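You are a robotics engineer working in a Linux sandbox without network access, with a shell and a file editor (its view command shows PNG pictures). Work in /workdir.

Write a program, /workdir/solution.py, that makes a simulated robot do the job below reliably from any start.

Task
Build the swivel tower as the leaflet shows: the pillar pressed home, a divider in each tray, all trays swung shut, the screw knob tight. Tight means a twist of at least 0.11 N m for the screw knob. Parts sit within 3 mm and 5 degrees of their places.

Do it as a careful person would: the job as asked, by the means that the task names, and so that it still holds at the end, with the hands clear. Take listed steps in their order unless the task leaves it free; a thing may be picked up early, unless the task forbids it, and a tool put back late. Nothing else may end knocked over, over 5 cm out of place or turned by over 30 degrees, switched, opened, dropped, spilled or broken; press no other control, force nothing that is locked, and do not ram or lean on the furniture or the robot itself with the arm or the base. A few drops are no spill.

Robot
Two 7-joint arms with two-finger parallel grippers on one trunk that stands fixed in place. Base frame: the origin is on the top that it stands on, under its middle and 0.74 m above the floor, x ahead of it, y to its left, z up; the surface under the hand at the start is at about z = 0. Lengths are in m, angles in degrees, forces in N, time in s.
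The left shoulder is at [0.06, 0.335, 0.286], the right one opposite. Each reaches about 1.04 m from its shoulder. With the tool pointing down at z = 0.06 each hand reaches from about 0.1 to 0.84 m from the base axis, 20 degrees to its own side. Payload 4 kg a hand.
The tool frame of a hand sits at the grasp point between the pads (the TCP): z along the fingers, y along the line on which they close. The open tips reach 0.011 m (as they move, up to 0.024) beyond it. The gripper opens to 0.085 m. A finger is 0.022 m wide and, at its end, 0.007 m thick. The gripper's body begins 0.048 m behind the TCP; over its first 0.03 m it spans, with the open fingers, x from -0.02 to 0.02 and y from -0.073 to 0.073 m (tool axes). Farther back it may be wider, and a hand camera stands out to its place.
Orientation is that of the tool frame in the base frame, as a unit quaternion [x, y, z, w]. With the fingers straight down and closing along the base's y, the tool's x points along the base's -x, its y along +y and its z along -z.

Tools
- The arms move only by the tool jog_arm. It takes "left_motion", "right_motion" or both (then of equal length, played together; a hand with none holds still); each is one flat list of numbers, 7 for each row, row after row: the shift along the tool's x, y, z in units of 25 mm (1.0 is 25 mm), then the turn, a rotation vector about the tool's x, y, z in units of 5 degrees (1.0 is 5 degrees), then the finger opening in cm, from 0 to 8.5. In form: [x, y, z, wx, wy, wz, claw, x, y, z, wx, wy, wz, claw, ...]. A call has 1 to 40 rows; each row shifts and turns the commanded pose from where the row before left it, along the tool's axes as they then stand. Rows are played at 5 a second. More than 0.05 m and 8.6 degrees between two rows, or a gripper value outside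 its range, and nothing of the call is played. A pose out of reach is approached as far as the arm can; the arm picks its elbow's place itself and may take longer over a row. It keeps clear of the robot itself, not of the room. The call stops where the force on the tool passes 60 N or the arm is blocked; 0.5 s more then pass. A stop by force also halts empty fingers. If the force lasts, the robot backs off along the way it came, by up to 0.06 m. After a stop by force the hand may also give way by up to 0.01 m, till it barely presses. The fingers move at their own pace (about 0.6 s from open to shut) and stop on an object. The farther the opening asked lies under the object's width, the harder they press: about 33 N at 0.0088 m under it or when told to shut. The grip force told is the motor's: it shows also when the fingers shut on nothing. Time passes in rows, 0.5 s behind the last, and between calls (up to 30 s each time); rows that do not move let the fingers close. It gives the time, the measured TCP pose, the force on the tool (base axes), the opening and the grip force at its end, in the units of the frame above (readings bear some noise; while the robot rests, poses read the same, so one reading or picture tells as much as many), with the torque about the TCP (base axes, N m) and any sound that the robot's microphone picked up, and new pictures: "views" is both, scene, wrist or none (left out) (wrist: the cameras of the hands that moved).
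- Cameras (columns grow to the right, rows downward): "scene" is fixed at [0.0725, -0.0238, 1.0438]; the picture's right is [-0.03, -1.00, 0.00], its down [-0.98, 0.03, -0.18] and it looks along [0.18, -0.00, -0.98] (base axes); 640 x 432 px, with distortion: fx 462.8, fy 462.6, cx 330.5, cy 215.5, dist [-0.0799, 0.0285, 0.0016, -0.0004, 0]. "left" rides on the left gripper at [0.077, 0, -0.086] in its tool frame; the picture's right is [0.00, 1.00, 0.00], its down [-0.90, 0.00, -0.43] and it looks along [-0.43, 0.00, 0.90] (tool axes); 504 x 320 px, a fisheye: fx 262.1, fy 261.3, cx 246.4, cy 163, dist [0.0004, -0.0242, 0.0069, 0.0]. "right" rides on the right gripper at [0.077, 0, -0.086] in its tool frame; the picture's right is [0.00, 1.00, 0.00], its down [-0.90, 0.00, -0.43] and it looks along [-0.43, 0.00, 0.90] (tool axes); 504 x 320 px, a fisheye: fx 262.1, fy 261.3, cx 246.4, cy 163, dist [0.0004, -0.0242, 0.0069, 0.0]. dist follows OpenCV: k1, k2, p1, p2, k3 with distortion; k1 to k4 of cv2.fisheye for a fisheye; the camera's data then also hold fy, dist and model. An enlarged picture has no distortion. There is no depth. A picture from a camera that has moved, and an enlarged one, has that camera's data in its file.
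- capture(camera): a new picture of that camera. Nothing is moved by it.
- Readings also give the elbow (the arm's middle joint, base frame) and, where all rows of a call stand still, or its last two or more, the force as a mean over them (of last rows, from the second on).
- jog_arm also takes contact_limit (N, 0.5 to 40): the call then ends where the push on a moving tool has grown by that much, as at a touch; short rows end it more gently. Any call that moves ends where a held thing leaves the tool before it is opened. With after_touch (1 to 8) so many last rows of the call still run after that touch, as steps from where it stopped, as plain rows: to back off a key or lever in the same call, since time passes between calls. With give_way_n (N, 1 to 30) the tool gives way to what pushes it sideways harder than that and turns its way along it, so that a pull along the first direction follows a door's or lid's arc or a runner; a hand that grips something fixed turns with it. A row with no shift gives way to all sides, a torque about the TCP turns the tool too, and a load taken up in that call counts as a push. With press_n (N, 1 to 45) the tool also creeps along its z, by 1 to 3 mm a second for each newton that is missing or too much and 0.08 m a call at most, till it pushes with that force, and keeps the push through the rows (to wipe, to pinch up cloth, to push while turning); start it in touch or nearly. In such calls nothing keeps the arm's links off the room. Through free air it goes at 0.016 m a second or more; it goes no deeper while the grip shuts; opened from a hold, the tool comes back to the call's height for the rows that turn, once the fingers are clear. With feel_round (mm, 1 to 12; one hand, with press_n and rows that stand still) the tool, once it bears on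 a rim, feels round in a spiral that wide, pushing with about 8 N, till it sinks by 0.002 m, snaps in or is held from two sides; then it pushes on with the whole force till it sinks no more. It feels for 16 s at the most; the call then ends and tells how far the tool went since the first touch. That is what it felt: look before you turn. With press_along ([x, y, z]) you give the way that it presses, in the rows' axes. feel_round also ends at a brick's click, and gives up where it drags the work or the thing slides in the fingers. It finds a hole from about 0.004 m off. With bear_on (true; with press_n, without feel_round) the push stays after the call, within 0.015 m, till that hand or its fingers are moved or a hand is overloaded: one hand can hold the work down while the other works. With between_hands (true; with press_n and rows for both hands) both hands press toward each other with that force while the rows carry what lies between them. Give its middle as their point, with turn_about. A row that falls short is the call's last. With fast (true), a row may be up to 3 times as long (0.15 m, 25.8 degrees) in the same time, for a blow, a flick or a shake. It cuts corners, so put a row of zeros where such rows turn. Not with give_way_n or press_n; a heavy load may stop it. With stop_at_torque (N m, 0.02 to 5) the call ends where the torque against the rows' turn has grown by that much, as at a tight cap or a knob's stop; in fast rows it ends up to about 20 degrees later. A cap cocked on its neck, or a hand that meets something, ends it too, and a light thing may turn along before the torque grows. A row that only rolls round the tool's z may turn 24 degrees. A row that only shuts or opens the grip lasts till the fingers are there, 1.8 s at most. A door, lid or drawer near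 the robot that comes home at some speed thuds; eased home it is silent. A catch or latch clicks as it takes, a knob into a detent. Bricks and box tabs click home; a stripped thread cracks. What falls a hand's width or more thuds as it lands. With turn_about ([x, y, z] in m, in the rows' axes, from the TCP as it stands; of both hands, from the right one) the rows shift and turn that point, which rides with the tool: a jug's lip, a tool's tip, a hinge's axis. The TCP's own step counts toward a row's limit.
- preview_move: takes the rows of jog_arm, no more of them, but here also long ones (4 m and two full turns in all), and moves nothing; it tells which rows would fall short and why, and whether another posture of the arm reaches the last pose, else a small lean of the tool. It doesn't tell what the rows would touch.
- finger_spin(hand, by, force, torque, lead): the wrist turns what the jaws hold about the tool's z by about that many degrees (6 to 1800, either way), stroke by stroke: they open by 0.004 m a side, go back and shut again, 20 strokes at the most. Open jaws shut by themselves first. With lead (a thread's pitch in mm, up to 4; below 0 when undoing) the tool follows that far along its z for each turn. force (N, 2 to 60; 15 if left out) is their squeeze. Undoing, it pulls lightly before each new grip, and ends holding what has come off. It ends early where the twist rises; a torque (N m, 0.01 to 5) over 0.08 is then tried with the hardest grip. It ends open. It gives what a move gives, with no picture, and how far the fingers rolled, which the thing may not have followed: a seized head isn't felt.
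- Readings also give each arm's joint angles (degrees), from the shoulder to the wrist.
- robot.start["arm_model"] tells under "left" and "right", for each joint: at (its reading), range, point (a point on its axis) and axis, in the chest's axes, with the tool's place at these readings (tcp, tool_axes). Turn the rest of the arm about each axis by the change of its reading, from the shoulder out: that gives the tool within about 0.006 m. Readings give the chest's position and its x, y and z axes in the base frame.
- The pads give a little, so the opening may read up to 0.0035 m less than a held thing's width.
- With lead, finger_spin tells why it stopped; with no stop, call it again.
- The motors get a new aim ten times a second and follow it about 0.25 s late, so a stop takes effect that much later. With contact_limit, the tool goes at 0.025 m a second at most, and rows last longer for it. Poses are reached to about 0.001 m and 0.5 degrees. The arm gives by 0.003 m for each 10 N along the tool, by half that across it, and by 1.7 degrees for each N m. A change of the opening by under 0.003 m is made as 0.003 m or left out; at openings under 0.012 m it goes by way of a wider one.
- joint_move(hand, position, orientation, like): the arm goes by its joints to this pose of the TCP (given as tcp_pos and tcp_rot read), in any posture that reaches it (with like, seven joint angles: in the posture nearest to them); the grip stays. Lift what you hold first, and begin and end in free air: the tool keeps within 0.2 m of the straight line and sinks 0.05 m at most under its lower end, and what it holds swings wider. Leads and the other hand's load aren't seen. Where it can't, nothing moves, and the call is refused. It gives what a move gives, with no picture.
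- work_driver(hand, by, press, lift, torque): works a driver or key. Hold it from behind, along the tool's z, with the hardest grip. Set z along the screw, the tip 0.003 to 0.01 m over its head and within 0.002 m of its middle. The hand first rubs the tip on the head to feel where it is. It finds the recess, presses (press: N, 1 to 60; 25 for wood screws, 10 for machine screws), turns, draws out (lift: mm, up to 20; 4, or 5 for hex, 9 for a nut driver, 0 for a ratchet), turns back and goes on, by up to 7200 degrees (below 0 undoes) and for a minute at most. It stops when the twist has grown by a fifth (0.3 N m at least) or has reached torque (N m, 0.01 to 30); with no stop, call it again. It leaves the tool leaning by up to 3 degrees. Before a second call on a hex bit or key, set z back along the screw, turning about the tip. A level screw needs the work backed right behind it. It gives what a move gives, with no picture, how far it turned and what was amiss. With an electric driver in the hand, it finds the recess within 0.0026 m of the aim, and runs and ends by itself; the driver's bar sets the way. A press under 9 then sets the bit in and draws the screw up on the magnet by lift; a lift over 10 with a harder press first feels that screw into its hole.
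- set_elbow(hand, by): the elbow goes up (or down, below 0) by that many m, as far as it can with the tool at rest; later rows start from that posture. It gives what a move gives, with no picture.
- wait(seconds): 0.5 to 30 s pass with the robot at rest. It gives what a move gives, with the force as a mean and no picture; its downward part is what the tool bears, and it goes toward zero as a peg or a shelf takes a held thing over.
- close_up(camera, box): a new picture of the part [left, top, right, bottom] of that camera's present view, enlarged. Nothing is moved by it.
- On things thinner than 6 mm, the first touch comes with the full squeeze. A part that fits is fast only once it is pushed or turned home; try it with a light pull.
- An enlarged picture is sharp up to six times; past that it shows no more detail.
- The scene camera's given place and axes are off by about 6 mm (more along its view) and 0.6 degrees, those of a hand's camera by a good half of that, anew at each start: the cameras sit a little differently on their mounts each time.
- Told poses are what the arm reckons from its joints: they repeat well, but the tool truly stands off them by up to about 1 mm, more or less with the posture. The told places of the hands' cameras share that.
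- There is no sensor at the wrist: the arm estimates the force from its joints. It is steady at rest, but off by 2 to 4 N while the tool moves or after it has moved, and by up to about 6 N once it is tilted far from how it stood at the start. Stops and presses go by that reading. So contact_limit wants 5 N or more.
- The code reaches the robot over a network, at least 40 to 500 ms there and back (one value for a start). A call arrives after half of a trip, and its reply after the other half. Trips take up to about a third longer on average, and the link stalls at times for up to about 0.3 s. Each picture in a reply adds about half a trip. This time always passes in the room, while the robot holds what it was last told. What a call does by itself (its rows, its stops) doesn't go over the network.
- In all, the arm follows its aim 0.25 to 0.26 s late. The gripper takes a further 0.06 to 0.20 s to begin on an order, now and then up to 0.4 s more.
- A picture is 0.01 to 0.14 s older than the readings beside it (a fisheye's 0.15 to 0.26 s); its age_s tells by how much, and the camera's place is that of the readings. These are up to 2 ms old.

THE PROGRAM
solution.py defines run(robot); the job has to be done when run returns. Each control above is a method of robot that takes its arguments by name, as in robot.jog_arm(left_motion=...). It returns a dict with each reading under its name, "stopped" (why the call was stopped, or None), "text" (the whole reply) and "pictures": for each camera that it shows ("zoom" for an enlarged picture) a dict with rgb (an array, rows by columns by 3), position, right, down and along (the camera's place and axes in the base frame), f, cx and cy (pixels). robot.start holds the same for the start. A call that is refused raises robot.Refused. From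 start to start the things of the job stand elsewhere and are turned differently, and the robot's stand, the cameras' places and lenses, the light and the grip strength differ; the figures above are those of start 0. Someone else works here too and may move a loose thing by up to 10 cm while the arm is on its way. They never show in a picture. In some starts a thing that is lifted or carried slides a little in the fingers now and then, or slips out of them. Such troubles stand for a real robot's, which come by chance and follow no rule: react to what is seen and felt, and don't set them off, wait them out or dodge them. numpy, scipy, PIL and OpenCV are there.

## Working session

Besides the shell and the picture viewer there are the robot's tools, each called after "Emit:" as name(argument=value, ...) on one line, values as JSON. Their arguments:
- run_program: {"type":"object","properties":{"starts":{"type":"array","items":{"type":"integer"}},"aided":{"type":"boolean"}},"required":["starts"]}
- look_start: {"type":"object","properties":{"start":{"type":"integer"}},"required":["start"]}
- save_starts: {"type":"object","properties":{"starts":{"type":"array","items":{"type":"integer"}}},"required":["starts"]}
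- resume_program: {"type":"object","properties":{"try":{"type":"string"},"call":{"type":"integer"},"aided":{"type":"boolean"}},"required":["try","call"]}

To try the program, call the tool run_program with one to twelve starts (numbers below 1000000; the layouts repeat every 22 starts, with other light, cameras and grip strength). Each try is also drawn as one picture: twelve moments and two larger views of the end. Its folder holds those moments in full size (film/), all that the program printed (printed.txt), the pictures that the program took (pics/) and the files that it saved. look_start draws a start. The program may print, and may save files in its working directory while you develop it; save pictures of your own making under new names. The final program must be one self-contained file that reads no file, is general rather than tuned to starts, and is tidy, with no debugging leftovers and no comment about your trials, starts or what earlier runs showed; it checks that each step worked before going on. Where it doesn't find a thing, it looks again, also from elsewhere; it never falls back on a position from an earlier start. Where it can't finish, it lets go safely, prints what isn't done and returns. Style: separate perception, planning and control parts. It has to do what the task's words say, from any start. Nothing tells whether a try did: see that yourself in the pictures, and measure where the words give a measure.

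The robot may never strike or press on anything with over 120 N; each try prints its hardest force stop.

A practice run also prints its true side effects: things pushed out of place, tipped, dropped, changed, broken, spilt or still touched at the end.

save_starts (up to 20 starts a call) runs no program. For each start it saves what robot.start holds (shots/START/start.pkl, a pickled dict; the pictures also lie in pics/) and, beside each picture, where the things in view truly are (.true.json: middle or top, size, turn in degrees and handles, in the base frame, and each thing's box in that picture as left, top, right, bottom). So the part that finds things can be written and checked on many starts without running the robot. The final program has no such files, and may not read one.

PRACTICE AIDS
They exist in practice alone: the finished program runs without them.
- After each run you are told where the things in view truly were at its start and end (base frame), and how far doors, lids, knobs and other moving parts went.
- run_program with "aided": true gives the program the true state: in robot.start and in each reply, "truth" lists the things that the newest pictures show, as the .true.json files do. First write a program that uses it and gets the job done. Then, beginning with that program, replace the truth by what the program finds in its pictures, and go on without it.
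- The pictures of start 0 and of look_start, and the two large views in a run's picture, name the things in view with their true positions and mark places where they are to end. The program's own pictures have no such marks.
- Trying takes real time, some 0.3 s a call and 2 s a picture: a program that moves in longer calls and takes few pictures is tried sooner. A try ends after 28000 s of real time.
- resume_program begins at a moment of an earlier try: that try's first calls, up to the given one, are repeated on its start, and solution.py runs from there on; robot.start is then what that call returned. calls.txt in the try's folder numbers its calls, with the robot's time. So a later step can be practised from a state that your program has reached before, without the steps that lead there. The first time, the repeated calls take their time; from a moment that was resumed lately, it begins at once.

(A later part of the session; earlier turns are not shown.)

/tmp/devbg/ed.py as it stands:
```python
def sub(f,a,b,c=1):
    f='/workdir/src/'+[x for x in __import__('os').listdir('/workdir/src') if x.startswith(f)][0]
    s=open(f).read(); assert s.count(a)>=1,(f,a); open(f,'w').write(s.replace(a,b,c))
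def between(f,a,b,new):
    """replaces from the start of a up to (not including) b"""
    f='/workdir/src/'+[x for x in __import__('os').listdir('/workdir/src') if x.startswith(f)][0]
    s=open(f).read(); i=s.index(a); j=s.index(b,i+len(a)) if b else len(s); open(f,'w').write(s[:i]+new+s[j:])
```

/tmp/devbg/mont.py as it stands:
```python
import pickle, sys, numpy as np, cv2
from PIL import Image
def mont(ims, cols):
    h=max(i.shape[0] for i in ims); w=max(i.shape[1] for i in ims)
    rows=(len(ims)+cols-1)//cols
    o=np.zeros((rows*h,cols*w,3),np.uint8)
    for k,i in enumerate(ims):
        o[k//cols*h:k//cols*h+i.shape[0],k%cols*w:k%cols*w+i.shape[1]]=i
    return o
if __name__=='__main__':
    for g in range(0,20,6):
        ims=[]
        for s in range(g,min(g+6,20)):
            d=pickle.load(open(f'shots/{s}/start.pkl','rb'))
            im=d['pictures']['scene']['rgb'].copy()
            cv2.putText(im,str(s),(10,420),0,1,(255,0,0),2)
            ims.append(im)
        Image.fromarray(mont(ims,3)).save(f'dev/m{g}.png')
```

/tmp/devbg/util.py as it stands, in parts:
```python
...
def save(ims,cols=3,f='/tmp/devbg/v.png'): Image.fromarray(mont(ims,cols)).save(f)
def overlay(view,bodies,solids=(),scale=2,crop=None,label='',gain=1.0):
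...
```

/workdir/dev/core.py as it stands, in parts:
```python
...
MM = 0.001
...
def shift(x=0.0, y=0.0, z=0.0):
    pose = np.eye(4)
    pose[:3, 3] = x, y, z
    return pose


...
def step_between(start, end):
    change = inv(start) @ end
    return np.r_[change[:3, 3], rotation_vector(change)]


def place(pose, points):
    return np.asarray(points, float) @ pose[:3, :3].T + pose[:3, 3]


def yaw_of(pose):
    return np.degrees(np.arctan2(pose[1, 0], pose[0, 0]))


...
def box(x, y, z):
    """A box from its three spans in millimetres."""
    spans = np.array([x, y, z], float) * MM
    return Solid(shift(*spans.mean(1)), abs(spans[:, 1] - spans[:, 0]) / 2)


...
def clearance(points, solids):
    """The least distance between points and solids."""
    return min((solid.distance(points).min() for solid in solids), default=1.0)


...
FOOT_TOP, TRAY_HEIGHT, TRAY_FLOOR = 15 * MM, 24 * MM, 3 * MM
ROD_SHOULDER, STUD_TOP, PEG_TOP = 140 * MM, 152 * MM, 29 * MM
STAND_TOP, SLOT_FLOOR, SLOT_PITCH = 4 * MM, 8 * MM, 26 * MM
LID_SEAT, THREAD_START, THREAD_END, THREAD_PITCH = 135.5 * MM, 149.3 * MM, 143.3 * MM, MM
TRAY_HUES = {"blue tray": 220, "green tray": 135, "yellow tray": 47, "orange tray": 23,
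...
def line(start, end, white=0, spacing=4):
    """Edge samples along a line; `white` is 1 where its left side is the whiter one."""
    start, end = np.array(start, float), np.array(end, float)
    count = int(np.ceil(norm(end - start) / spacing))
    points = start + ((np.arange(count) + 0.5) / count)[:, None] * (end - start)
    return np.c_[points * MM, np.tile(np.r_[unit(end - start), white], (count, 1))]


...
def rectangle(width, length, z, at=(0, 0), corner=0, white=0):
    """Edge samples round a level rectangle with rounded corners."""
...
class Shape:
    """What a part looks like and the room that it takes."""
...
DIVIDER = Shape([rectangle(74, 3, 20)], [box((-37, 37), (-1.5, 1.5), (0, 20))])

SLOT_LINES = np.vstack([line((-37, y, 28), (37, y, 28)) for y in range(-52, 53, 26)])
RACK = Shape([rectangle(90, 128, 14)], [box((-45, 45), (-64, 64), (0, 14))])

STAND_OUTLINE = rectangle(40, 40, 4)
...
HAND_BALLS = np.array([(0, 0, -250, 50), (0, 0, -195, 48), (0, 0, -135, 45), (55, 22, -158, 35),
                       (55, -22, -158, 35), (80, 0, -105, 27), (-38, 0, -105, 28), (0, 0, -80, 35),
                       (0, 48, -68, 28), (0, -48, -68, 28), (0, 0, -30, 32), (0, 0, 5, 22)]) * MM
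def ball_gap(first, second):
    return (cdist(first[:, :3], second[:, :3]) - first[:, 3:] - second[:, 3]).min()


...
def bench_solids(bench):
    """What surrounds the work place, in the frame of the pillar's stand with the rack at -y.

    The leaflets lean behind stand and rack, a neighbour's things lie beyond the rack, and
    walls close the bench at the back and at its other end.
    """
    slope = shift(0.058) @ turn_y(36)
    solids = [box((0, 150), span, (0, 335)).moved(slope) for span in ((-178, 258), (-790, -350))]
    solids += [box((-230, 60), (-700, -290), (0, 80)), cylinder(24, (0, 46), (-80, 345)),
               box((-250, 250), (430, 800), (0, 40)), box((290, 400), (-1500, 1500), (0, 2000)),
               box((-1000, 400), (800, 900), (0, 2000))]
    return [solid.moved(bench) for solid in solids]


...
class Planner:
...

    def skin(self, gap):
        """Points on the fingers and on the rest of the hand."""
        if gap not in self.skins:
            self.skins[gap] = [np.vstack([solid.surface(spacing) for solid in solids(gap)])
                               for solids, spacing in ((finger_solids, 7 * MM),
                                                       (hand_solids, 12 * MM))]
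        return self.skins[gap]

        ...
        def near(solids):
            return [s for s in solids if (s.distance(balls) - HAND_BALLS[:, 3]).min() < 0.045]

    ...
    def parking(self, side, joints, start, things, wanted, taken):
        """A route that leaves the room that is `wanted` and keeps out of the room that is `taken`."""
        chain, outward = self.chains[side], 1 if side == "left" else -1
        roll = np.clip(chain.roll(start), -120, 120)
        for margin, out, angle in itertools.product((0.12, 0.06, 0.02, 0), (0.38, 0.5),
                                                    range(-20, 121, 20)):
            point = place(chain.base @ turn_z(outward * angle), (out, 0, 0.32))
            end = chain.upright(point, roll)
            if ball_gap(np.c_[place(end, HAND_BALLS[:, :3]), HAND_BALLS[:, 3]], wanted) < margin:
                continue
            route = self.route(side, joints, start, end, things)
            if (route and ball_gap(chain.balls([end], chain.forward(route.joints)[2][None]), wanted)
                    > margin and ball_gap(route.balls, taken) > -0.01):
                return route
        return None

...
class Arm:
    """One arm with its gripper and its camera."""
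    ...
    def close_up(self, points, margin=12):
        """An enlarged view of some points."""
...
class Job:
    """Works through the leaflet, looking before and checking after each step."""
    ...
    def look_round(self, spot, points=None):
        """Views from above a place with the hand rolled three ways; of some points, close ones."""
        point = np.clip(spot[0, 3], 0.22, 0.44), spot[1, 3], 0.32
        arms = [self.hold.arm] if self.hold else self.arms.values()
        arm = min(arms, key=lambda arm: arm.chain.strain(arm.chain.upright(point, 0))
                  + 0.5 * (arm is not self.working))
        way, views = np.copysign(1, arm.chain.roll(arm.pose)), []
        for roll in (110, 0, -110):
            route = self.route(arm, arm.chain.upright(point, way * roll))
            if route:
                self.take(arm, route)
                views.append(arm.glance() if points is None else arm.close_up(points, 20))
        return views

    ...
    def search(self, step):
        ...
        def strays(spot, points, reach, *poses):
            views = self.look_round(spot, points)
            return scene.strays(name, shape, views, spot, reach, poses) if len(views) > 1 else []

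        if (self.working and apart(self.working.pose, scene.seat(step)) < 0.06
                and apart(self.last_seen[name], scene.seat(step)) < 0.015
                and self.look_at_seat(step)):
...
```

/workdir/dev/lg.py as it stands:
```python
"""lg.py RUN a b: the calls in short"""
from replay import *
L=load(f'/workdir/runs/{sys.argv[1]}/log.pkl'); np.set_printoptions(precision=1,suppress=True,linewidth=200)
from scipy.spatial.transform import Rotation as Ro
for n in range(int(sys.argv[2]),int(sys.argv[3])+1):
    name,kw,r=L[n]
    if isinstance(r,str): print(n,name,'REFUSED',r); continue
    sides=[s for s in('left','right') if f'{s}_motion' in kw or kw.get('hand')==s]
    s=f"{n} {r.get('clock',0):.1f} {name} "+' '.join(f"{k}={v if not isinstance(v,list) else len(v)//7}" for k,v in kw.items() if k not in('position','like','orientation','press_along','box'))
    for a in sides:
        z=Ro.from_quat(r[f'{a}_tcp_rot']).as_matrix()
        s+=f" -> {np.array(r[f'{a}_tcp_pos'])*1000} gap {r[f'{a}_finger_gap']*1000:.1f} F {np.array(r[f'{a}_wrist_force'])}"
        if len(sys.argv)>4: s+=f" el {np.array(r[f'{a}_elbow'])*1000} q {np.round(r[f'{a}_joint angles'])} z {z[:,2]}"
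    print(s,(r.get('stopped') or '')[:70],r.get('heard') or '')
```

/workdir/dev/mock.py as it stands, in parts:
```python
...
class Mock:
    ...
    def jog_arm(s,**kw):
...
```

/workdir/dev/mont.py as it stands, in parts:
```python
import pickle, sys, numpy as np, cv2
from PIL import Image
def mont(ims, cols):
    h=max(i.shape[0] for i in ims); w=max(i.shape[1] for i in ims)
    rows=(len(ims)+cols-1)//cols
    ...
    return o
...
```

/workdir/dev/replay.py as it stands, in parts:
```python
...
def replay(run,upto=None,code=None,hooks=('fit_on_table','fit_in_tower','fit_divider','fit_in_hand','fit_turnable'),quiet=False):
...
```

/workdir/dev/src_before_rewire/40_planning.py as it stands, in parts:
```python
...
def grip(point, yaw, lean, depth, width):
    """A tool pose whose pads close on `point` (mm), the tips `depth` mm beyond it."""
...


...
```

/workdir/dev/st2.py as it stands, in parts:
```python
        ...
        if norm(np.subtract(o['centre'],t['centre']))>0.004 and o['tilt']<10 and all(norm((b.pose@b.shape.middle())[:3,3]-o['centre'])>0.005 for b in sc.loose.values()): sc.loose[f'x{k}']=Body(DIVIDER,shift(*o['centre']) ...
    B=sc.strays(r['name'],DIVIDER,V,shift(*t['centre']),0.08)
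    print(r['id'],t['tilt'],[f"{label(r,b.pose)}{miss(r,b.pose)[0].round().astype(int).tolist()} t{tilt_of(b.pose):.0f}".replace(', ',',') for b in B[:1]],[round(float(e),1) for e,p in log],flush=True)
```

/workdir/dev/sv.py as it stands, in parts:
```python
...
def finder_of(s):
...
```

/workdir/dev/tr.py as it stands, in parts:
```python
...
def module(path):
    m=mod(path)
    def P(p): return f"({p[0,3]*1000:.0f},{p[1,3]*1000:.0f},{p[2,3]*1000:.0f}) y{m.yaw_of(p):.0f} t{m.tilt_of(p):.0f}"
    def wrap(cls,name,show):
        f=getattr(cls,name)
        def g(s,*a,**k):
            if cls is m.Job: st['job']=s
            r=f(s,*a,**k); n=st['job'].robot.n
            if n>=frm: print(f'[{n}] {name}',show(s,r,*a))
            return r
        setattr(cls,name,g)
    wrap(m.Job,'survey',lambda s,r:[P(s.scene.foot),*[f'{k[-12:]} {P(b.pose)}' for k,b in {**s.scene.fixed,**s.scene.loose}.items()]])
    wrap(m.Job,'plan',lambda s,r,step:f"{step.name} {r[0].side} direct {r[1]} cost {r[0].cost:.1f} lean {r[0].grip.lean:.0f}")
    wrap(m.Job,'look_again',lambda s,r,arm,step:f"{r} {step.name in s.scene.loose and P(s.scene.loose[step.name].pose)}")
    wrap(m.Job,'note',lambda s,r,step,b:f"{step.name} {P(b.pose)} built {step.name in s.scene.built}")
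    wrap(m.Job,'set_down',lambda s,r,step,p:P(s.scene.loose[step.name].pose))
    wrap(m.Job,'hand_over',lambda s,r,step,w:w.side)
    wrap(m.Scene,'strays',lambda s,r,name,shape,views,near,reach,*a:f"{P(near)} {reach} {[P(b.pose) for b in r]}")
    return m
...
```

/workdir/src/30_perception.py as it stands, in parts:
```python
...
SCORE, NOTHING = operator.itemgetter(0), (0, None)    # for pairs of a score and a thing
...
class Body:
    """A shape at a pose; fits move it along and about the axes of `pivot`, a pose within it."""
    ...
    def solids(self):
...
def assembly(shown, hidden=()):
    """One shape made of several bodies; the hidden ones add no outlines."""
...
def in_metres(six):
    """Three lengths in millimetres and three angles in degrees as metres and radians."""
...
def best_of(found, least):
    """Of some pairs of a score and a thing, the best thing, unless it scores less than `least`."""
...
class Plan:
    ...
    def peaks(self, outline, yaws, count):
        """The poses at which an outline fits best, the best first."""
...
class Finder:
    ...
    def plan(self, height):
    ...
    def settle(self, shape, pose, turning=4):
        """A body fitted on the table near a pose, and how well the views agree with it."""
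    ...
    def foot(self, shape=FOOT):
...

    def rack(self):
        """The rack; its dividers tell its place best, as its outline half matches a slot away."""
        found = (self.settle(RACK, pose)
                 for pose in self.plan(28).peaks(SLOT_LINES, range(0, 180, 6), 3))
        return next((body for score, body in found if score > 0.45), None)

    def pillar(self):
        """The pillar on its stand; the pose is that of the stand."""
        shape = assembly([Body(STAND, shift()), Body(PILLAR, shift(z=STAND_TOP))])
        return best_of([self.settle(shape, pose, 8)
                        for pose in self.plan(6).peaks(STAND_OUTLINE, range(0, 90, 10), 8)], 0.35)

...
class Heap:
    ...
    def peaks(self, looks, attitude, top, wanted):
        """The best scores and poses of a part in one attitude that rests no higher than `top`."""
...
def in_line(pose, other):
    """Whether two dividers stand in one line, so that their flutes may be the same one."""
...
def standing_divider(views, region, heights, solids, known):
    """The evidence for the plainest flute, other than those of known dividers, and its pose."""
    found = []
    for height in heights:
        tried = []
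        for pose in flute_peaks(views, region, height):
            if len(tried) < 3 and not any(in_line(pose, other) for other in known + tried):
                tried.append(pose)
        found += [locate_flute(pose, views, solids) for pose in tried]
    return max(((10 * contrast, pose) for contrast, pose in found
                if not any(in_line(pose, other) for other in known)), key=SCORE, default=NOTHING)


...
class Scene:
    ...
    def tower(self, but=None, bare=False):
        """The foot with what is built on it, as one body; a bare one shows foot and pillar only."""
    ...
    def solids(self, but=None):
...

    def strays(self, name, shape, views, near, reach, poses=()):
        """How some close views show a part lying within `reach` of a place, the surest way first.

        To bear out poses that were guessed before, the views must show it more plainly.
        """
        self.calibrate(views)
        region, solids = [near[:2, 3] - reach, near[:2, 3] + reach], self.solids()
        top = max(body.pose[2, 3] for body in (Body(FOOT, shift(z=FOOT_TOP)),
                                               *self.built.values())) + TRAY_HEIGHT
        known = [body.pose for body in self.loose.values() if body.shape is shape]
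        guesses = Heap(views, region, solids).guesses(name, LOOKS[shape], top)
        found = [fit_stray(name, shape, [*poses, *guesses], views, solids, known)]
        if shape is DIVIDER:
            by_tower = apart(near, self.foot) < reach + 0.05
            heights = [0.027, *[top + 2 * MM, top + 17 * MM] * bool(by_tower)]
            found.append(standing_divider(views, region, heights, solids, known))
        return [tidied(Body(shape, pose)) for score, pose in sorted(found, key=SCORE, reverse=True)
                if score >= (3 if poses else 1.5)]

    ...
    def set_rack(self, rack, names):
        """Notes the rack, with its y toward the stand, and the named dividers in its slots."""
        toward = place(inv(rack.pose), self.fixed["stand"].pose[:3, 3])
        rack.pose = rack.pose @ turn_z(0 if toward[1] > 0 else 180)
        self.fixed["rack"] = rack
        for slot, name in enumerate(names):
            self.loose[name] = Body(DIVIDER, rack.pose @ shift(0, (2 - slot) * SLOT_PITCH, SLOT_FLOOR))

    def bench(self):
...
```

View /workdir/runs/024_start40/film/04_135s.png

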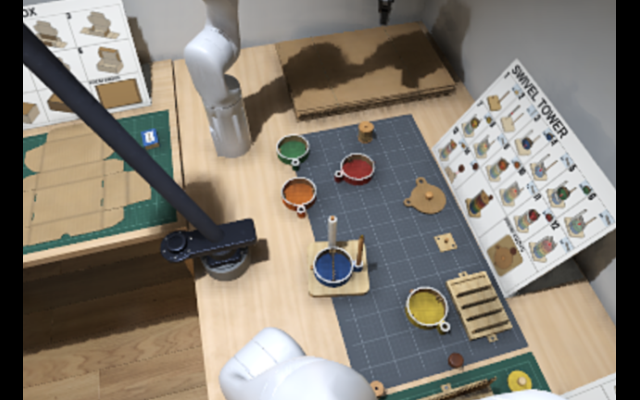

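```bash
cd /workdir/dev; cat > e1.py <<'EOF'
from ed import *
between('30','    def rack(self):','    def pillar(self):','''    def rack(self):
        """The rack with its dividers; as it half matches a slot away, it is tried all along."""
        _, rack = max((self.settle(RACK, pose)
                       for pose in self.plan(28).peaks(SLOT_LINES, range(0, 180, 6), 4)),
                      key=SCORE, default=NOTHING)
        full = assembly([Body(RACK, shift()), *(Body(DIVIDER, slot) for slot in SLOTS)])
        rack = rack and best_of([self.settle(full, rack.pose @ shift(y=y * MM), 2)
                                 for y in range(-78, 79, 6)], 0.3)
        return rack and Body(RACK, rack.pose)

''')
sub('20','''SLOT_LINES = np.vstack([line((-37, y, 28), (37, y, 28)) for y in range(-52, 53, 26)])
RACK = Shape([rectangle(90, 128, 14)],''','''SLOT_LINES = np.vstack([line((-37, y, 28), (37, y, 28)) for y in range(-52, 53, 26)])
SLOTS = [shift(0, y * MM, 8 * MM) for y in range(52, -53, -26)]
RACK = Shape([rectangle(90, 128, 14, white=1)],''')
sub('20','''STAND_TOP, SLOT_FLOOR, SLOT_PITCH = 4 * MM, 8 * MM, 26 * MM
''','')
sub('20','''ROD_SHOULDER, STUD_TOP, PEG_TOP = 140 * MM, 152 * MM, 29 * MM''','''ROD_SHOULDER, STUD_TOP, PEG_TOP, STAND_TOP = 140 * MM, 152 * MM, 29 * MM, 4 * MM''')
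sub('30','''        for slot, name in enumerate(names):
            self.loose[name] = Body(DIVIDER, rack.pose @ shift(0, (2 - slot) * SLOT_PITCH, SLOT_FLOOR))
''','''        for slot, name in zip(SLOTS, names):
            self.loose[name] = Body(DIVIDER, rack.pose @ slot)
''')
sub('30','''    def strays(self, name, shape, views, near, reach, poses=()):''','''    def strays(self, name, shape, views, solids, near, reach, poses=()):''')
sub('30','''        region, solids = [near[:2, 3] - reach, near[:2, 3] + reach], self.solids()
''','''        region, solids = [near[:2, 3] - reach, near[:2, 3] + reach], solids + self.solids()
''')
sub('30','''            if len(tried) < 3 and not any(in_line(pose, other) for other in known + tried):
''','''            if (len(tried) < 3 and not any(in_line(pose, other) for other in known + tried)
                    and clearance(place(pose, (0, 0, 0.02)), solids) > -3 * MM):
''')
sub('60','''            views = self.look_round(spot, points)
            return scene.strays(name, shape, views, spot, reach, poses) if len(views) > 1 else []
''','''            views = self.look_round(spot, points)
            if len(views) < 2:
                return []
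            return scene.strays(name, shape, views, self.planner.bench, spot, reach, poses)
''')
sub('60','''        point = np.clip(spot[0, 3], 0.22, 0.44), spot[1, 3], 0.32
''','''        point = self.planner.vantage(spot)
''')
sub('40','''    def skin(self, gap):''','''    def vantage(self, spot):
        """The point from which a hand looks down on a place, well off where the wall may be."""
        farthest = self.place[1, 3] + 0.65 if self.bench else 0.3
        return np.clip(spot[:3, 3], (0.22, -0.8, 0.32), (0.44, farthest, 0.32))

    def skin(self, gap):''')
sub('40','''            if ball_gap(np.c_[place(end, HAND_BALLS[:, :3]), HAND_BALLS[:, 3]], wanted) < margin:
                continue
''','''            hand = np.c_[place(end, HAND_BALLS[:, :3]), HAND_BALLS[:, 3]]
            if ball_gap(hand, wanted) < margin or clearance(hand[:, :3], self.bench) < 0.07:
                continue
''')
sub('40','''    The leaflets lean behind stand and rack, a neighbour's things lie beyond the rack, and
    walls close the bench at the back and at its other end.
''','''    The leaflets lean behind stand and rack, a neighbour's things lie beyond the rack, and
    walls close the bench at the back and at its other end, where one more leaflet leans.
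''')
sub('40','''               box((-1000, 400), (800, 900), (0, 2000))]''','''               box((-1000, 400), (800, 900), (0, 2000)), box((-1050, -600), (600, 800), (0, 270))]''')
EOF
PYTHONPATH=. python3 e1.py; cd ..; ./build.sh; cd dev; sed -i 's/sc.strays(r\[.name.\],sh,V,/sc.strays(r["name"],sh,V,bench_solids(sc.bench()),/' st5.py; sed -i 's/DIVIDER,V,shift/DIVIDER,V,bench_solids(sc.bench()),shift/' st2.py; sed -i 's/name,shape,views,near,reach,\*a:f"{P(near)} {reach}/name,shape,views,*a:f"{P(a[-3])} {a[-2]}/' tr.py
cat > sv2.py <<'EOF'
from sv import *
for s in sorted(S)[int(sys.argv[1])::2]:
    f=finder_of(s); st=f.pillar(); b=f.rack(); print(s,((b.pose[:2,3]-st.pose[:2,3])/MM).round(),round(yaw_of(b.pose),1),end=' | ',flush=True)
EOF
export OMP_NUM_THREADS=1; (python3 sv2.py 0 > o1.txt 2>&1 & python3 sv2.py 1 > o2.txt 2>&1; wait); cat o1.txt o2.txt; echo; python3 tr.py 024_start41 150 45;  python3 lg.py 024_start41 56 112
```

```text
0 [   5. -154.] -0.1 | 2 [   5. -156.] 0.0 | 4 [   5. -155.] -0.1 | 6 [   5. -155.] -0.0 | 8 [   5. -155.] 0.0 | 10 [   6. -156.] 0.0 | 12 [   5. -155.] -0.0 | 14 [   5. -155.] -0.1 | 16 [   5. -155.] -0.1 | 18 [   5. -155.] -0.2 | 22 [   5. -155.] -0.4 | 24 [   5. -156.] -0.1 | 33 [   5. -155.] 0.2 | 36 [   5. -155.] -0.0 | 38 [   5. -155.] 0.0 | 40 [   5. -155.] -0.1 | 1 [   5. -155.] -0.2 | 3 [   5. -155.] -0.0 | 5 [   4. -155.] -0.2 | 7 [   5. -155.] 0.0 | 9 [   5. -155.] 0.0 | 11 [   5. -155.] 0.1 | 13 [   5. -155.] 0.0 | 15 [   5. -155.] -0.2 | 17 [   5. -155.] -0.2 | 19 [   5. -155.] 0.1 | 23 [   5. -155.] -0.3 | 25 [   5. -155.] -0.0 | 35 [   5. -155.] 0.0 | 37 [   5. -154.] -0.3 | 39 [   5. -155.] -0.0 | 41 [   5. -156.] -0.2 | 
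[52] note blue tray (288,219,17) y-177 t1 built True
[52] plan divider of the blue tray right direct True cost 2.0 lean 6
[55] look_again True (482,67,8) y-0 t0
[67] divider of the blue tray: it met something above its place
[77] divider of the blue tray: it met something above its place
[85] set_down (234,91,0) y-0 t0
[85] plan divider of the blue tray right direct True cost 2.3 lean 12
[88] look_again True (234,92,0) y-0 t0
[100] divider of the blue tray: it met something above its place
[110] divider of the blue tray: it met something above its place
[118] set_down (414,120,0) y180 t0
[118] plan divider of the blue tray right direct True cost 1.9 lean 6
[121] look_again True (416,120,0) y180 t0
[138] note divider of the blue tray (282,219,19) y-178 t0 built False
[140] note divider of the blue tray (289,218,19) y-179 t0 built True
[140] plan green tray left direct True cost 3.1 lean 12
[143] look_again True (276,532,2) y-86 t0
end
56 95.0 jog_arm right_motion=2 -> [462.3  68.2  65.2] gap 14.0 F [ 0.1 -0.9  1. ]  
57 96.6 jog_arm right_motion=5 contact_limit=7 -> [463.3  67.9  42.6] gap 14.0 F [0.6 0.7 1.9]  
58 97.6 jog_arm right_motion=1 -> [463.2  67.3  43.7] gap 3.2 F [ 0.4 -0.1  2.8]  
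59 99.0 jog_arm right_motion=4 contact_limit=7 -> [462.9  67.8  59.6] gap 3.2 F [-0.7  2.1 -0.3]  
60 100.2 jog_arm right_motion=3 -> [463.3  67.4  89.6] gap 3.2 F [ 0.1  2.  -0.5]  
61 102.7 jog_arm right_motion=8 -> [300.9 259.3 213.8] gap 3.2 F [1.2 1.2 0.4]  
62 0.0 capture camera=right  
63 104.9 jog_arm right_motion=6 -> [268.8 217.9  85.1] gap 3.2 F [1.5 1.  0.8]  
64 0.0 close_up camera=right  
65 106.9 jog_arm right_motion=2 -> [268.1 218.4  80.1] gap 3.2 F [0.4 0.4 0.4]  
66 109.9 jog_arm right_motion=13 contact_limit=7 -> [268.4 218.5  66.1] gap 3.2 F [-0.3  0.5  0.8] stopped in row 12 (right hand): the force on the tool changed by as mu 
67 111.3 jog_arm right_motion=5 contact_limit=7 -> [268.5 218.1  66.1] gap 3.2 F [-0.1  0.1  0.3] stopped in row 4 (right hand): the force on the tool changed by as muc 
68 112.3 jog_arm right_motion=2 -> [268.6 218.3  66.1] gap 3.2 F [0.1 0.2 0.2]  
69 114.1 jog_arm right_motion=6 contact_limit=7 -> [268.5 218.5  96.4] gap 3.2 F [ 0.3 -0.3 -1.2]  
70 116.1 jog_arm right_motion=7 -> [268.9 218.4 212.8] gap 3.2 F [-0.6  0.3  0. ]  
71 117.4 jog_arm right_motion=3 -> [303.1 260.2 214.3] gap 3.2 F [0.5 0.3 0.2]  
72 0.0 capture camera=right  
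73 119.6 jog_arm right_motion=6 -> [265.9 216.5  84.4] gap 3.2 F [-0.4  1.5 -0.2]  
74 0.0 close_up camera=right  
75 121.7 jog_arm right_motion=2 -> [267.2 218.   80.2] gap 3.2 F [0.3 1.4 0.1]  
76 124.6 jog_arm right_motion=13 contact_limit=7 -> [267.1 218.2  66.1] gap 3.2 F [0.9 0.6 0.6] stopped in row 12 (right hand): the force on the tool changed by as mu 
77 125.9 jog_arm right_motion=5 contact_limit=7 -> [267.2 218.   65.9] gap 3.2 F [0.8 0.1 0.8] stopped in row 4 (right hand): the force on the tool changed by as muc 
78 126.9 jog_arm right_motion=2 -> [267.2 218.1  65.9] gap 3.2 F [0.9 0.2 0.6]  
79 128.7 jog_arm right_motion=6 contact_limit=7 -> [267.2 217.9  96.4] gap 3.2 F [ 0.2  0.4 -1.1]  
80 130.7 jog_arm right_motion=7 -> [267.1 217.8 212.4] gap 3.2 F [0.  0.9 1.1]  
81 0.0 close_up camera=right  
82 136.1 jog_arm right_motion=7 -> [215.9  90.3  65.7] gap 3.2 F [1.3 0.8 1.1]  
83 138.3 jog_arm right_motion=8 contact_limit=7 -> [215.8  91.7  35.3] gap 3.2 F [-0.4  0.6  5.1]  
84 139.9 jog_arm right_motion=1 -> [215.7  91.8  35.2] gap 12.0 F [0.5 1.  0.7]  
85 141.3 jog_arm right_motion=4 -> [216.1  90.5  63.9] gap 12.0 F [ 0.8 -0.7 -0.1]  
86 142.7 jog_arm left_motion=2 -> [417.4 460.2 319.4] gap 24.8 F [ 1.  -1.2  2.7]  
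87 143.7 jog_arm right_motion=2 -> [216.2  91.1  95. ] gap 14.8 F [ 0.1  1.2 -0.5]  
88 0.0 close_up camera=right  
89 145.0 jog_arm right_motion=2 -> [215.4  92.   56.5] gap 14.8 F [ 0.6 -0.8  1.5]  
90 146.6 jog_arm right_motion=5 contact_limit=7 -> [215.7  92.   34.8] gap 14.8 F [ 0.  -0.3  0.8]  
91 147.6 jog_arm right_motion=1 -> [215.7  92.   34.9] gap 3.2 F [-0.1 -0.4  0.7]  
92 149.0 jog_arm right_motion=4 contact_limit=7 -> [215.8  92.1  51.4] gap 3.2 F [ 0.2  0.2 -0.3]  
93 150.2 jog_arm right_motion=3 -> [214.9  92.4  80.6] gap 3.2 F [-0.2 -0.5  0. ]  
94 152.1 jog_arm right_motion=6 -> [271.2 177.7 212.4] gap 3.2 F [ 0.1  0.  -0.8]  
95 0.0 capture camera=right  
96 154.2 jog_arm right_motion=5 -> [266.3 217.5  85.6] gap 3.2 F [-0.3  0.7 -0.2]  
97 0.0 close_up camera=right  
98 156.1 jog_arm right_motion=2 -> [264.4 217.5  80.4] gap 3.2 F [-0.2  0.6  0.6]  
99 159.0 jog_arm right_motion=13 contact_limit=7 -> [264.8 217.5  66.9] gap 3.2 F [ 0.8 -0.3  2.5] stopped in row 11 (right hand): the force on the tool changed by as mu 
100 160.4 jog_arm right_motion=5 contact_limit=7 -> [264.9 217.5  66.8] gap 3.2 F [ 1.2 -0.5  2.5] stopped in row 4 (right hand): the force on the tool changed by as muc 
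101 161.4 jog_arm right_motion=2 -> [264.9 217.5  66.8] gap 3.2 F [ 1.3 -0.4  2.5]  
102 163.2 jog_arm right_motion=6 contact_limit=7 -> [265.7 217.4  96.4] gap 3.2 F [-0.6  0.4 -0.8]  
103 165.2 jog_arm right_motion=7 -> [264.9 217.6 211.8] gap 3.2 F [-0.6  0.  -0.6]  
104 166.5 jog_arm right_motion=3 -> [295.9 260.6 213.2] gap 3.2 F [0.  0.1 1.1]  
105 0.0 capture camera=right  
106 168.8 jog_arm right_motion=6 -> [262.9 216.1  85. ] gap 3.2 F [-0.8  0.6  0.2]  
107 0.0 close_up camera=right  
108 170.7 jog_arm right_motion=2 -> [262.  215.6  80.3] gap 3.2 F [-0.2  0.3 -0.1]  
109 173.6 jog_arm right_motion=13 contact_limit=7 -> [261.7 216.   66.8] gap 3.2 F [-0.7 -0.4  0.6] stopped in row 12 (right hand): the force on the tool changed by as mu 
110 174.8 jog_arm right_motion=5 contact_limit=7 -> [262.1 216.3  66.7] gap 3.2 F [-0.6 -0.1  0.7] stopped in row 3 (right hand): the force on the tool changed by as muc 
111 175.8 jog_arm right_motion=2 -> [262.3 216.5  66.9] gap 3.2 F [-0.5  0.1  0.9]  
112 177.6 jog_arm right_motion=6 contact_limit=7 -> [261.8 215.7  97.3] gap 3.2 F [ 0.9 -0.1  0.9]  
```

```bash
cd /workdir/dev; cat util.py | head -50; cat > r3.py <<'EOF'
"""r3.py RUN calls: the pictures of those calls with the tower and the held part as believed just after"""
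from util import *; from replay import *; import replay as R
run=sys.argv[1]; calls=eval(sys.argv[2]); ims=[]; st={}
mod=R.module; F=R.Fake
def module(path):
    m=mod(path); v0=m.Arm.view; i0=m.Job.__init__
    def init(s,r): i0(s,r); st['job']=s
    def view(s,p):
        v=v0(s,p); st['v']=(st['job'].robot.n,v); return v
    m.Arm.view=view; m.Job.__init__=init; st['m']=m
    return m
class Fake(F):
    def __getattr__(s,name):
        f=F.__getattr__(s,name)
        def call(**kw):
            if s.n in calls and st['v'][0]==s.n:
                job=st['job']; v=st['v'][1]; B=[job.scene.tower()]+([job.hold.body] if job.hold else [])+list(job.scene.loose.values())
                v=copy.copy(v); ims.append(overlay(v,B,[],scale=1.25,crop=None,label=f'n{s.n}'))
                print(s.n,'foot',(job.scene.foot[:3,3]/MM).round(1),round(yaw_of(job.scene.foot),1),{k[:6]:(round(yaw_of(b.pose),1),(b.pose[:3,3]/MM).round(1).tolist()) for k,b in list(job.scene.built.items())[-1:]},job.hold and (step_between(job.hold.grip.pose,job.hold.tool)/in_metres([1]*6)).round(1))
            return f(**kw)
        return call
R.module=module; R.Fake=Fake
replay(run,max(calls)+1,quiet=True,hooks=())
save(ims,int(sys.argv[3]) if len(sys.argv)>3 else 3)
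EOF
OMP_NUM_THREADS=1 python3 r3.py 024_start41 "[52,64,74,97,107,129]"
```

```text
import pickle,sys,json,time; sys.path.insert(0,'/workdir/dev')
from core import *
from mont import mont; from PIL import Image
np.set_printoptions(precision=3,suppress=True,linewidth=200)
def save(ims,cols=3,f='/workdir/dev/v.png'): Image.fromarray(mont(ims,cols)).save(f)
def overlay(view,bodies,solids=(),scale=2,crop=None,label='',gain=1.0):
    im=cv2.resize(np.clip(view.picture['rgb']*gain,0,255).astype(np.uint8),None,fx=scale,fy=scale,interpolation=cv2.INTER_CUBIC)
    allp=[]
    for b in bodies:
        oth=[s for o in bodies if o is not b for s in o.solids()]
        t=EdgeTrace(b,view,[*solids,*oth])
        if t.count<1: continue
        bl=t.blur(0.4*MM); t.scan(2*bl.max()); off,w=t.nearest(bl)
        for p,ww in zip(t.pixels,w):
            cv2.circle(im,tuple(np.rint(((p+0.5)*scale-0.5)*8).astype(int)),8,(0,255,0) if ww>0.4 else (255,0,255),-1,cv2.LINE_AA,3)
        allp.append(t.pixels)
    if crop and allp:
        c=(np.vstack(allp).min(0)+np.vstack(allp).max(0))/2*scale
        x,y=np.clip(c-crop/2,0,np.maximum(np.array(im.shape[1::-1])-crop,0)).astype(int); im=im[y:y+crop,x:x+crop].copy()
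    cv2.putText(im,label,(4,16),0,0.5,(255,255,0),1)
    return im
OFF={'tower foot':(6.5,-8.5),'tower lid':(9.5,-11)}
def true_pose(t):
    off=OFF.get(t['name'],(0,-6.5) if 'tray' in t['name'] else (0,0))
    return shift(t['centre'][0],t['centre'][1],t['foot_top_z'][0])@turn_z(t['yaw'])@shift(off[0]*MM,off[1]*MM)
def shape_of(n):
    return TRAY if 'tray' in n else {'tower foot':FOOT,'tower lid':LID,'white pillar':PILLAR,'white divider':DIVIDER,'screw knob':KNOB}.get(n)
def zoom(path,mount=None):
    p=pickle.load(open(path,'rb'))
    cover=[s.moved(p['tool']) for s in hand_solids(p['gap'])+finger_solids(p['gap'])] if 'tool' in p else []
    return View(p,mount or Mount(0.004,0.4),cover)
def fitdims(make,p0,items,doubts=(1.5,1,0.7,0.5,0.3,0.25,0.2,0.2),solids=(),prior=3.0):
    """items: (pose, view); make(p)->Shape with constant sample count"""
    p=np.array(p0,float)
    for d in doubts:
        A=np.eye(len(p))/prior**2; b=A@(np.array(p0)-p); ws=[]
        for pose,v in items:
            sh=make(p); t=EdgeTrace(Body(sh,pose),v,solids)
            if t.count<3: continue
            eye=place(inv(pose),v.pose[:3,3]); S=sh.samples(eye)[:,:3]
            idx=[np.argmin(norm(S-l,axis=1)) for l in t.local]
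            bl=t.blur(d*MM); t.scan(2.5*bl.max()); off,w=t.nearest(bl); ws.append(w.mean())
            J=[]
            for k in range(len(p)):
                q=p.copy(); q[k]+=1e-4; S2=make(q).samples(eye)[:,:3]
                if len(S2)!=len(S): q[k]-=2e-4; S2=2*S-make(q).samples(eye)[:,:3]
                J.append((t.pull*((S2-S)[idx]@pose[:3,:3].T)).sum(1)/1e-4)
            J=np.array(J).T; w=w/t.blur(0.2*MM)**2
            A+=J.T@(J*w[:,None]); b+=J.T@(off*w)
        p+=np.linalg.solve(A,b)
52 foot [288.2 218.5   1.5] -177.9 {'blue t': (np.float64(1.0), [0.9, 0.0, 15.0])} None
64 foot [288.2 218.8   1.8] -177.8 {'blue t': (np.float64(0.8), [0.2, -0.8, 15.0])} [ 0.3 -0.3 -0.  -0.   0.5 -0. ]
74 foot [287.1 218.6   1.1] -178.0 {'blue t': (np.float64(2.9), [1.5, -0.6, 15.0])} [ 0.1 -0.2 -0.3 -0.   0.5 -0. ]
97 foot [288.2 219.    1.9] -178.1 {'blue t': (np.float64(4.1), [4.2, -0.5, 15.0])} [ 1.1 -0.3 -0.3  0.   0.5  0. ]
107 foot [288.  219.2   1.6] -178.1 {'blue t': (np.float64(7.0), [6.6, -0.1, 15.0])} [ 0.8  0.  -0.3  0.   0.5  0. ]
```

View /workdir/dev/v.png

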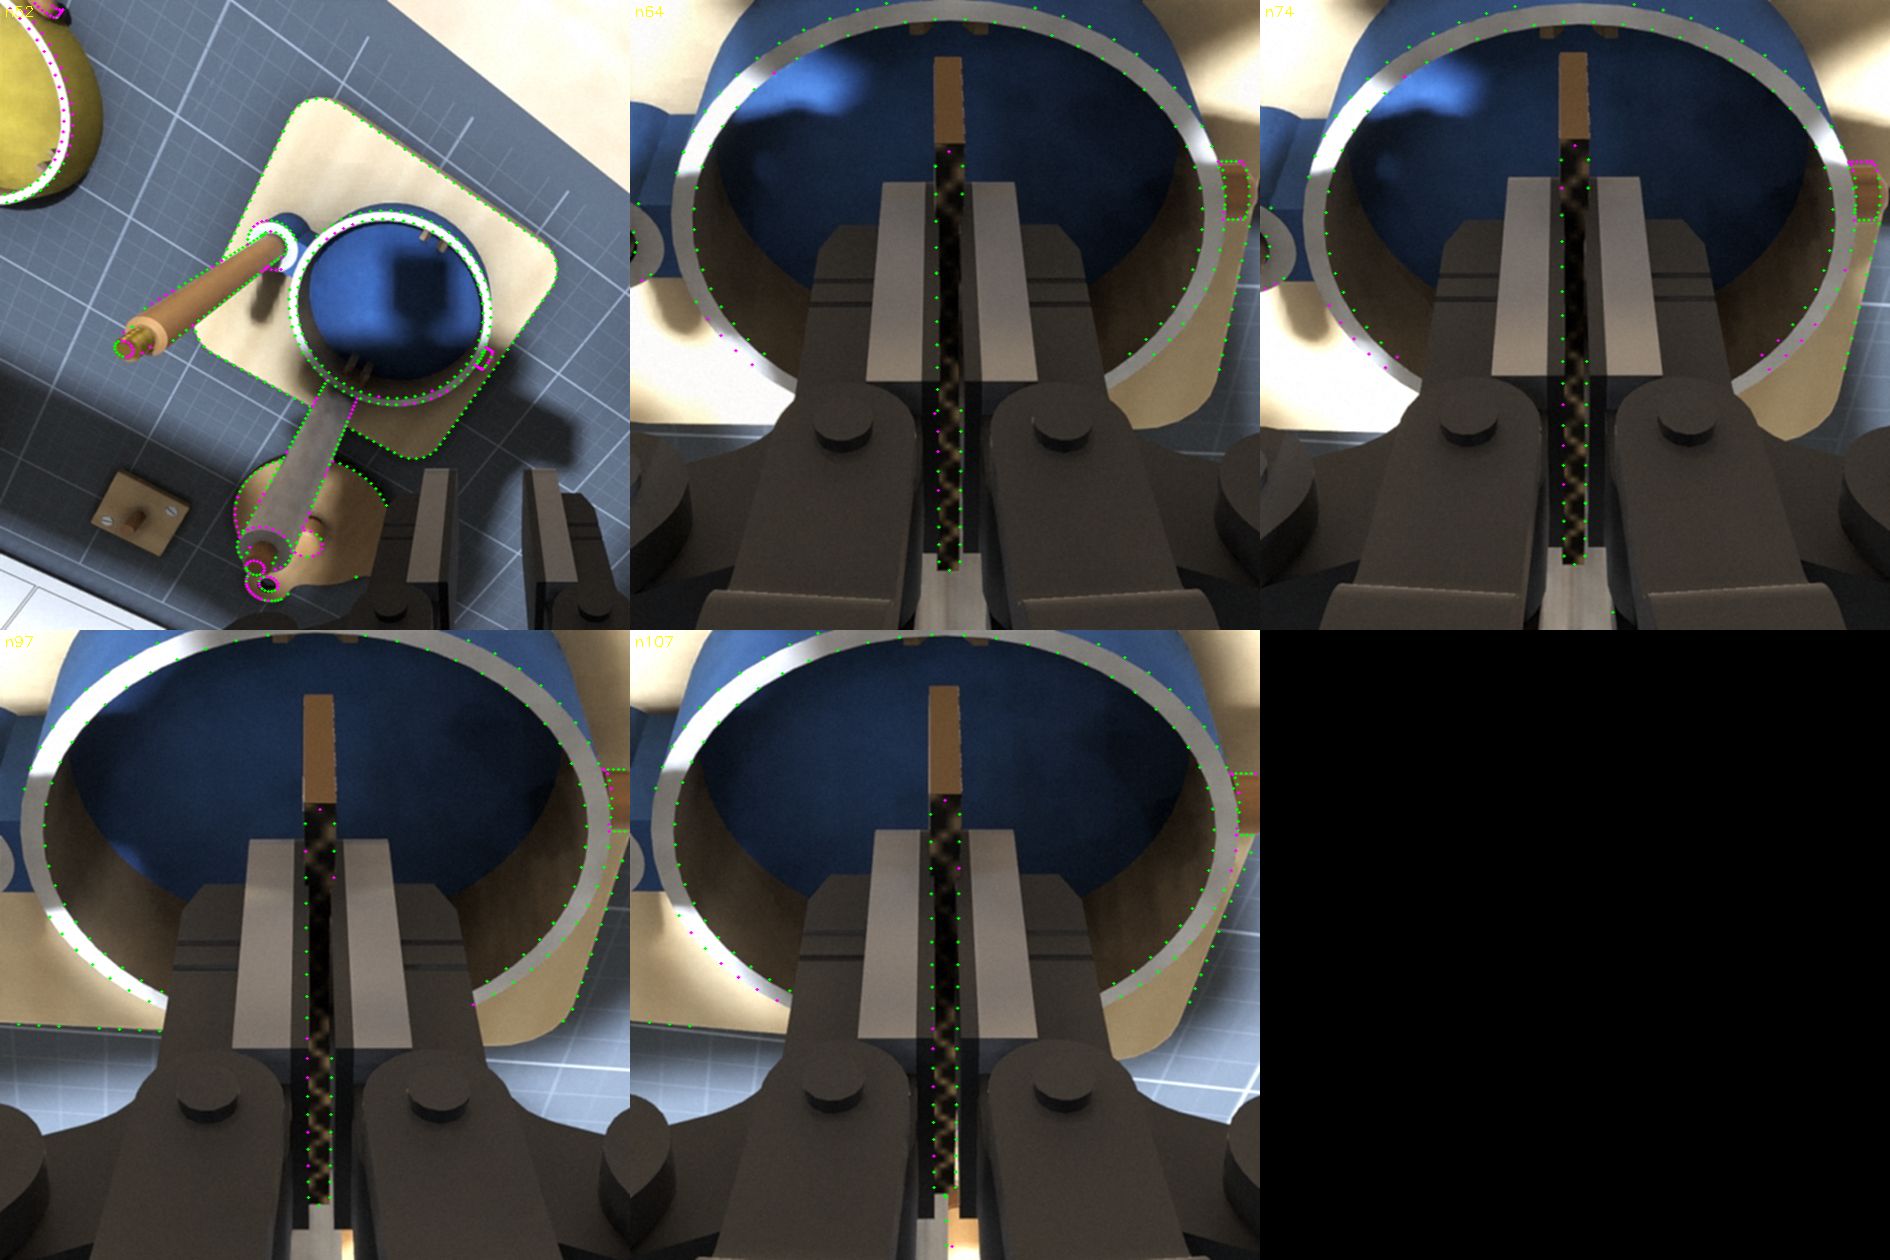

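```bash
cd /workdir; cat > solution.py <<'EOF'
import numpy as np
from PIL import Image
def run(robot):
    def shot(n):
        Image.fromarray(robot.close_up(camera="right", box=[186,130,306,250])["pictures"]["zoom"]["rgb"]).save(f"a{n}.png")
    shot(0)
    for k in range(4):
        r=robot.jog_arm(right_motion=[0,0,0.04,0,0,0,0]+[0]*14)
        print(np.array(r["right_tcp_pos"])*1000,r["right_wrist_force"],r["right_ft_torque"])
    shot(1)
    Image.fromarray(robot.capture(camera="right")["pictures"]["right"]["rgb"]).save("a2.png")
    Image.fromarray(robot.close_up(camera="scene", box=[170,150,290,270])["pictures"]["zoom"]["rgb"]).save("a3.png")
EOF
grep -n "^6[4-8] " runs/024_start41/calls.txt
```

```text
64:64 105.0 s close_up
65:65 106.9 s jog_arm
66:66 109.9 s jog_arm
67:67 111.3 s jog_arm
68:68 112.3 s jog_arm
```

Emit:
resume_program(try="024_start41", call=66)

```text
start 41: the program ran to its end; ended at 116 s after 8 calls; force stops 0; side effects: tower divider is still touched; picture: runs/025_start41/film.png
truly, at the start (base frame, m): tower foot middle [0.296, 0.211, 0.076], turned -177.0 degrees; blue round tray middle [0.143, 0.047, 0.012], turned 134.0 degrees; white divider middle [0.48, 0.067, 0.018], turned 0.0 degrees; green round tray middle [0.282, 0.53, 0.012], turned -86.0 degrees; white divider middle [0.48, 0.041, 0.018], turned 0.0 degrees; yellow round tray middle [0.319, 0.041, 0.012], turned -104.0 degrees; white divider middle [0.48, 0.015, 0.018], turned 0.0 degrees; orange round tray middle [0.213, 0.361, 0.012], turned -89.0 degrees; white divider middle [0.48, -0.011, 0.018], turned 0.0 degrees; red round tray middle [0.47, 0.414, 0.012], turned 169.0 degrees; white divider middle [0.48, -0.037, 0.018],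 turned 0.0 degrees; tower lid middle [0.436, 0.257, 0.012], turned -91.0 degrees; white pillar middle [0.475, 0.17, 0.068], turned -90.0 degrees; screw knob middle [0.599, -0.067, 0.011], turned 85.0 degrees; jute twine reel middle [0.395, 0.515, 0.022], turned -90.0 degrees; sloping panel middle [0.355, -0.137, 0.043], turned -90.0 degrees
truly, at the end (base frame, m): tower foot middle [0.296, 0.211, 0.076], turned -178.0 degrees; blue round tray middle [0.287, 0.213, 0.027], turned -175.0 degrees; white divider middle [0.285, 0.219, 0.04], turned 4.0 degrees; green round tray middle [0.282, 0.53, 0.012], turned -86.0 degrees; white divider middle [0.48, 0.041, 0.018], turned 0.0 degrees; yellow round tray middle [0.319, 0.041, 0.012], turned -104.0 degrees; white divider middle [0.48, 0.015, 0.018], turned 0.0 degrees; orange round tray middle [0.213, 0.361, 0.012], turned -89.0 degrees; white divider middle [0.48, -0.011, 0.018], turned 0.0 degrees; red round tray middle [0.47, 0.414, 0.012], turned 169.0 degrees; white divider middle [0.48, -0.037, 0.018], turned 0.0 degrees; tower lid middle [0.436, 0.257, 0.012], turned -91.0 degrees; white pillar middle [0.339, 0.221, 0.08], turned -88.0 degrees; screw knob middle [0.599, -0.067, 0.011], turned 85.0 degrees; jute twine reel middle [0.395, 0.515, 0.022], turned -90.0 degrees; black thread reel middle [0.225, -0.09, 0.017], turned -90.0 degrees
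[268.5 218.6  65.9] [-0.4, 0.1, 2.3] [-0.03, -0.06, -0.01]
[268.5 218.6  65.7] [-0.4, -0.4, 4.0] [-0.06, -0.03, 0.02]
[268.5 218.6  65.5] [-0.6, -1.0, 5.6] [-0.08, -0.03, 0.04]
[268.6 218.6  65.4] [-0.8, -1.6, 7.4] [-0.11, -0.02, 0.07]
```

```bash
cd /workdir/dev; python3 -c "
from util import *
save([np.array(Image.open(f'/workdir/runs/025_start41/a{k}.png')) for k in (0,1,2)],3)"
```

```text
(no output)
```

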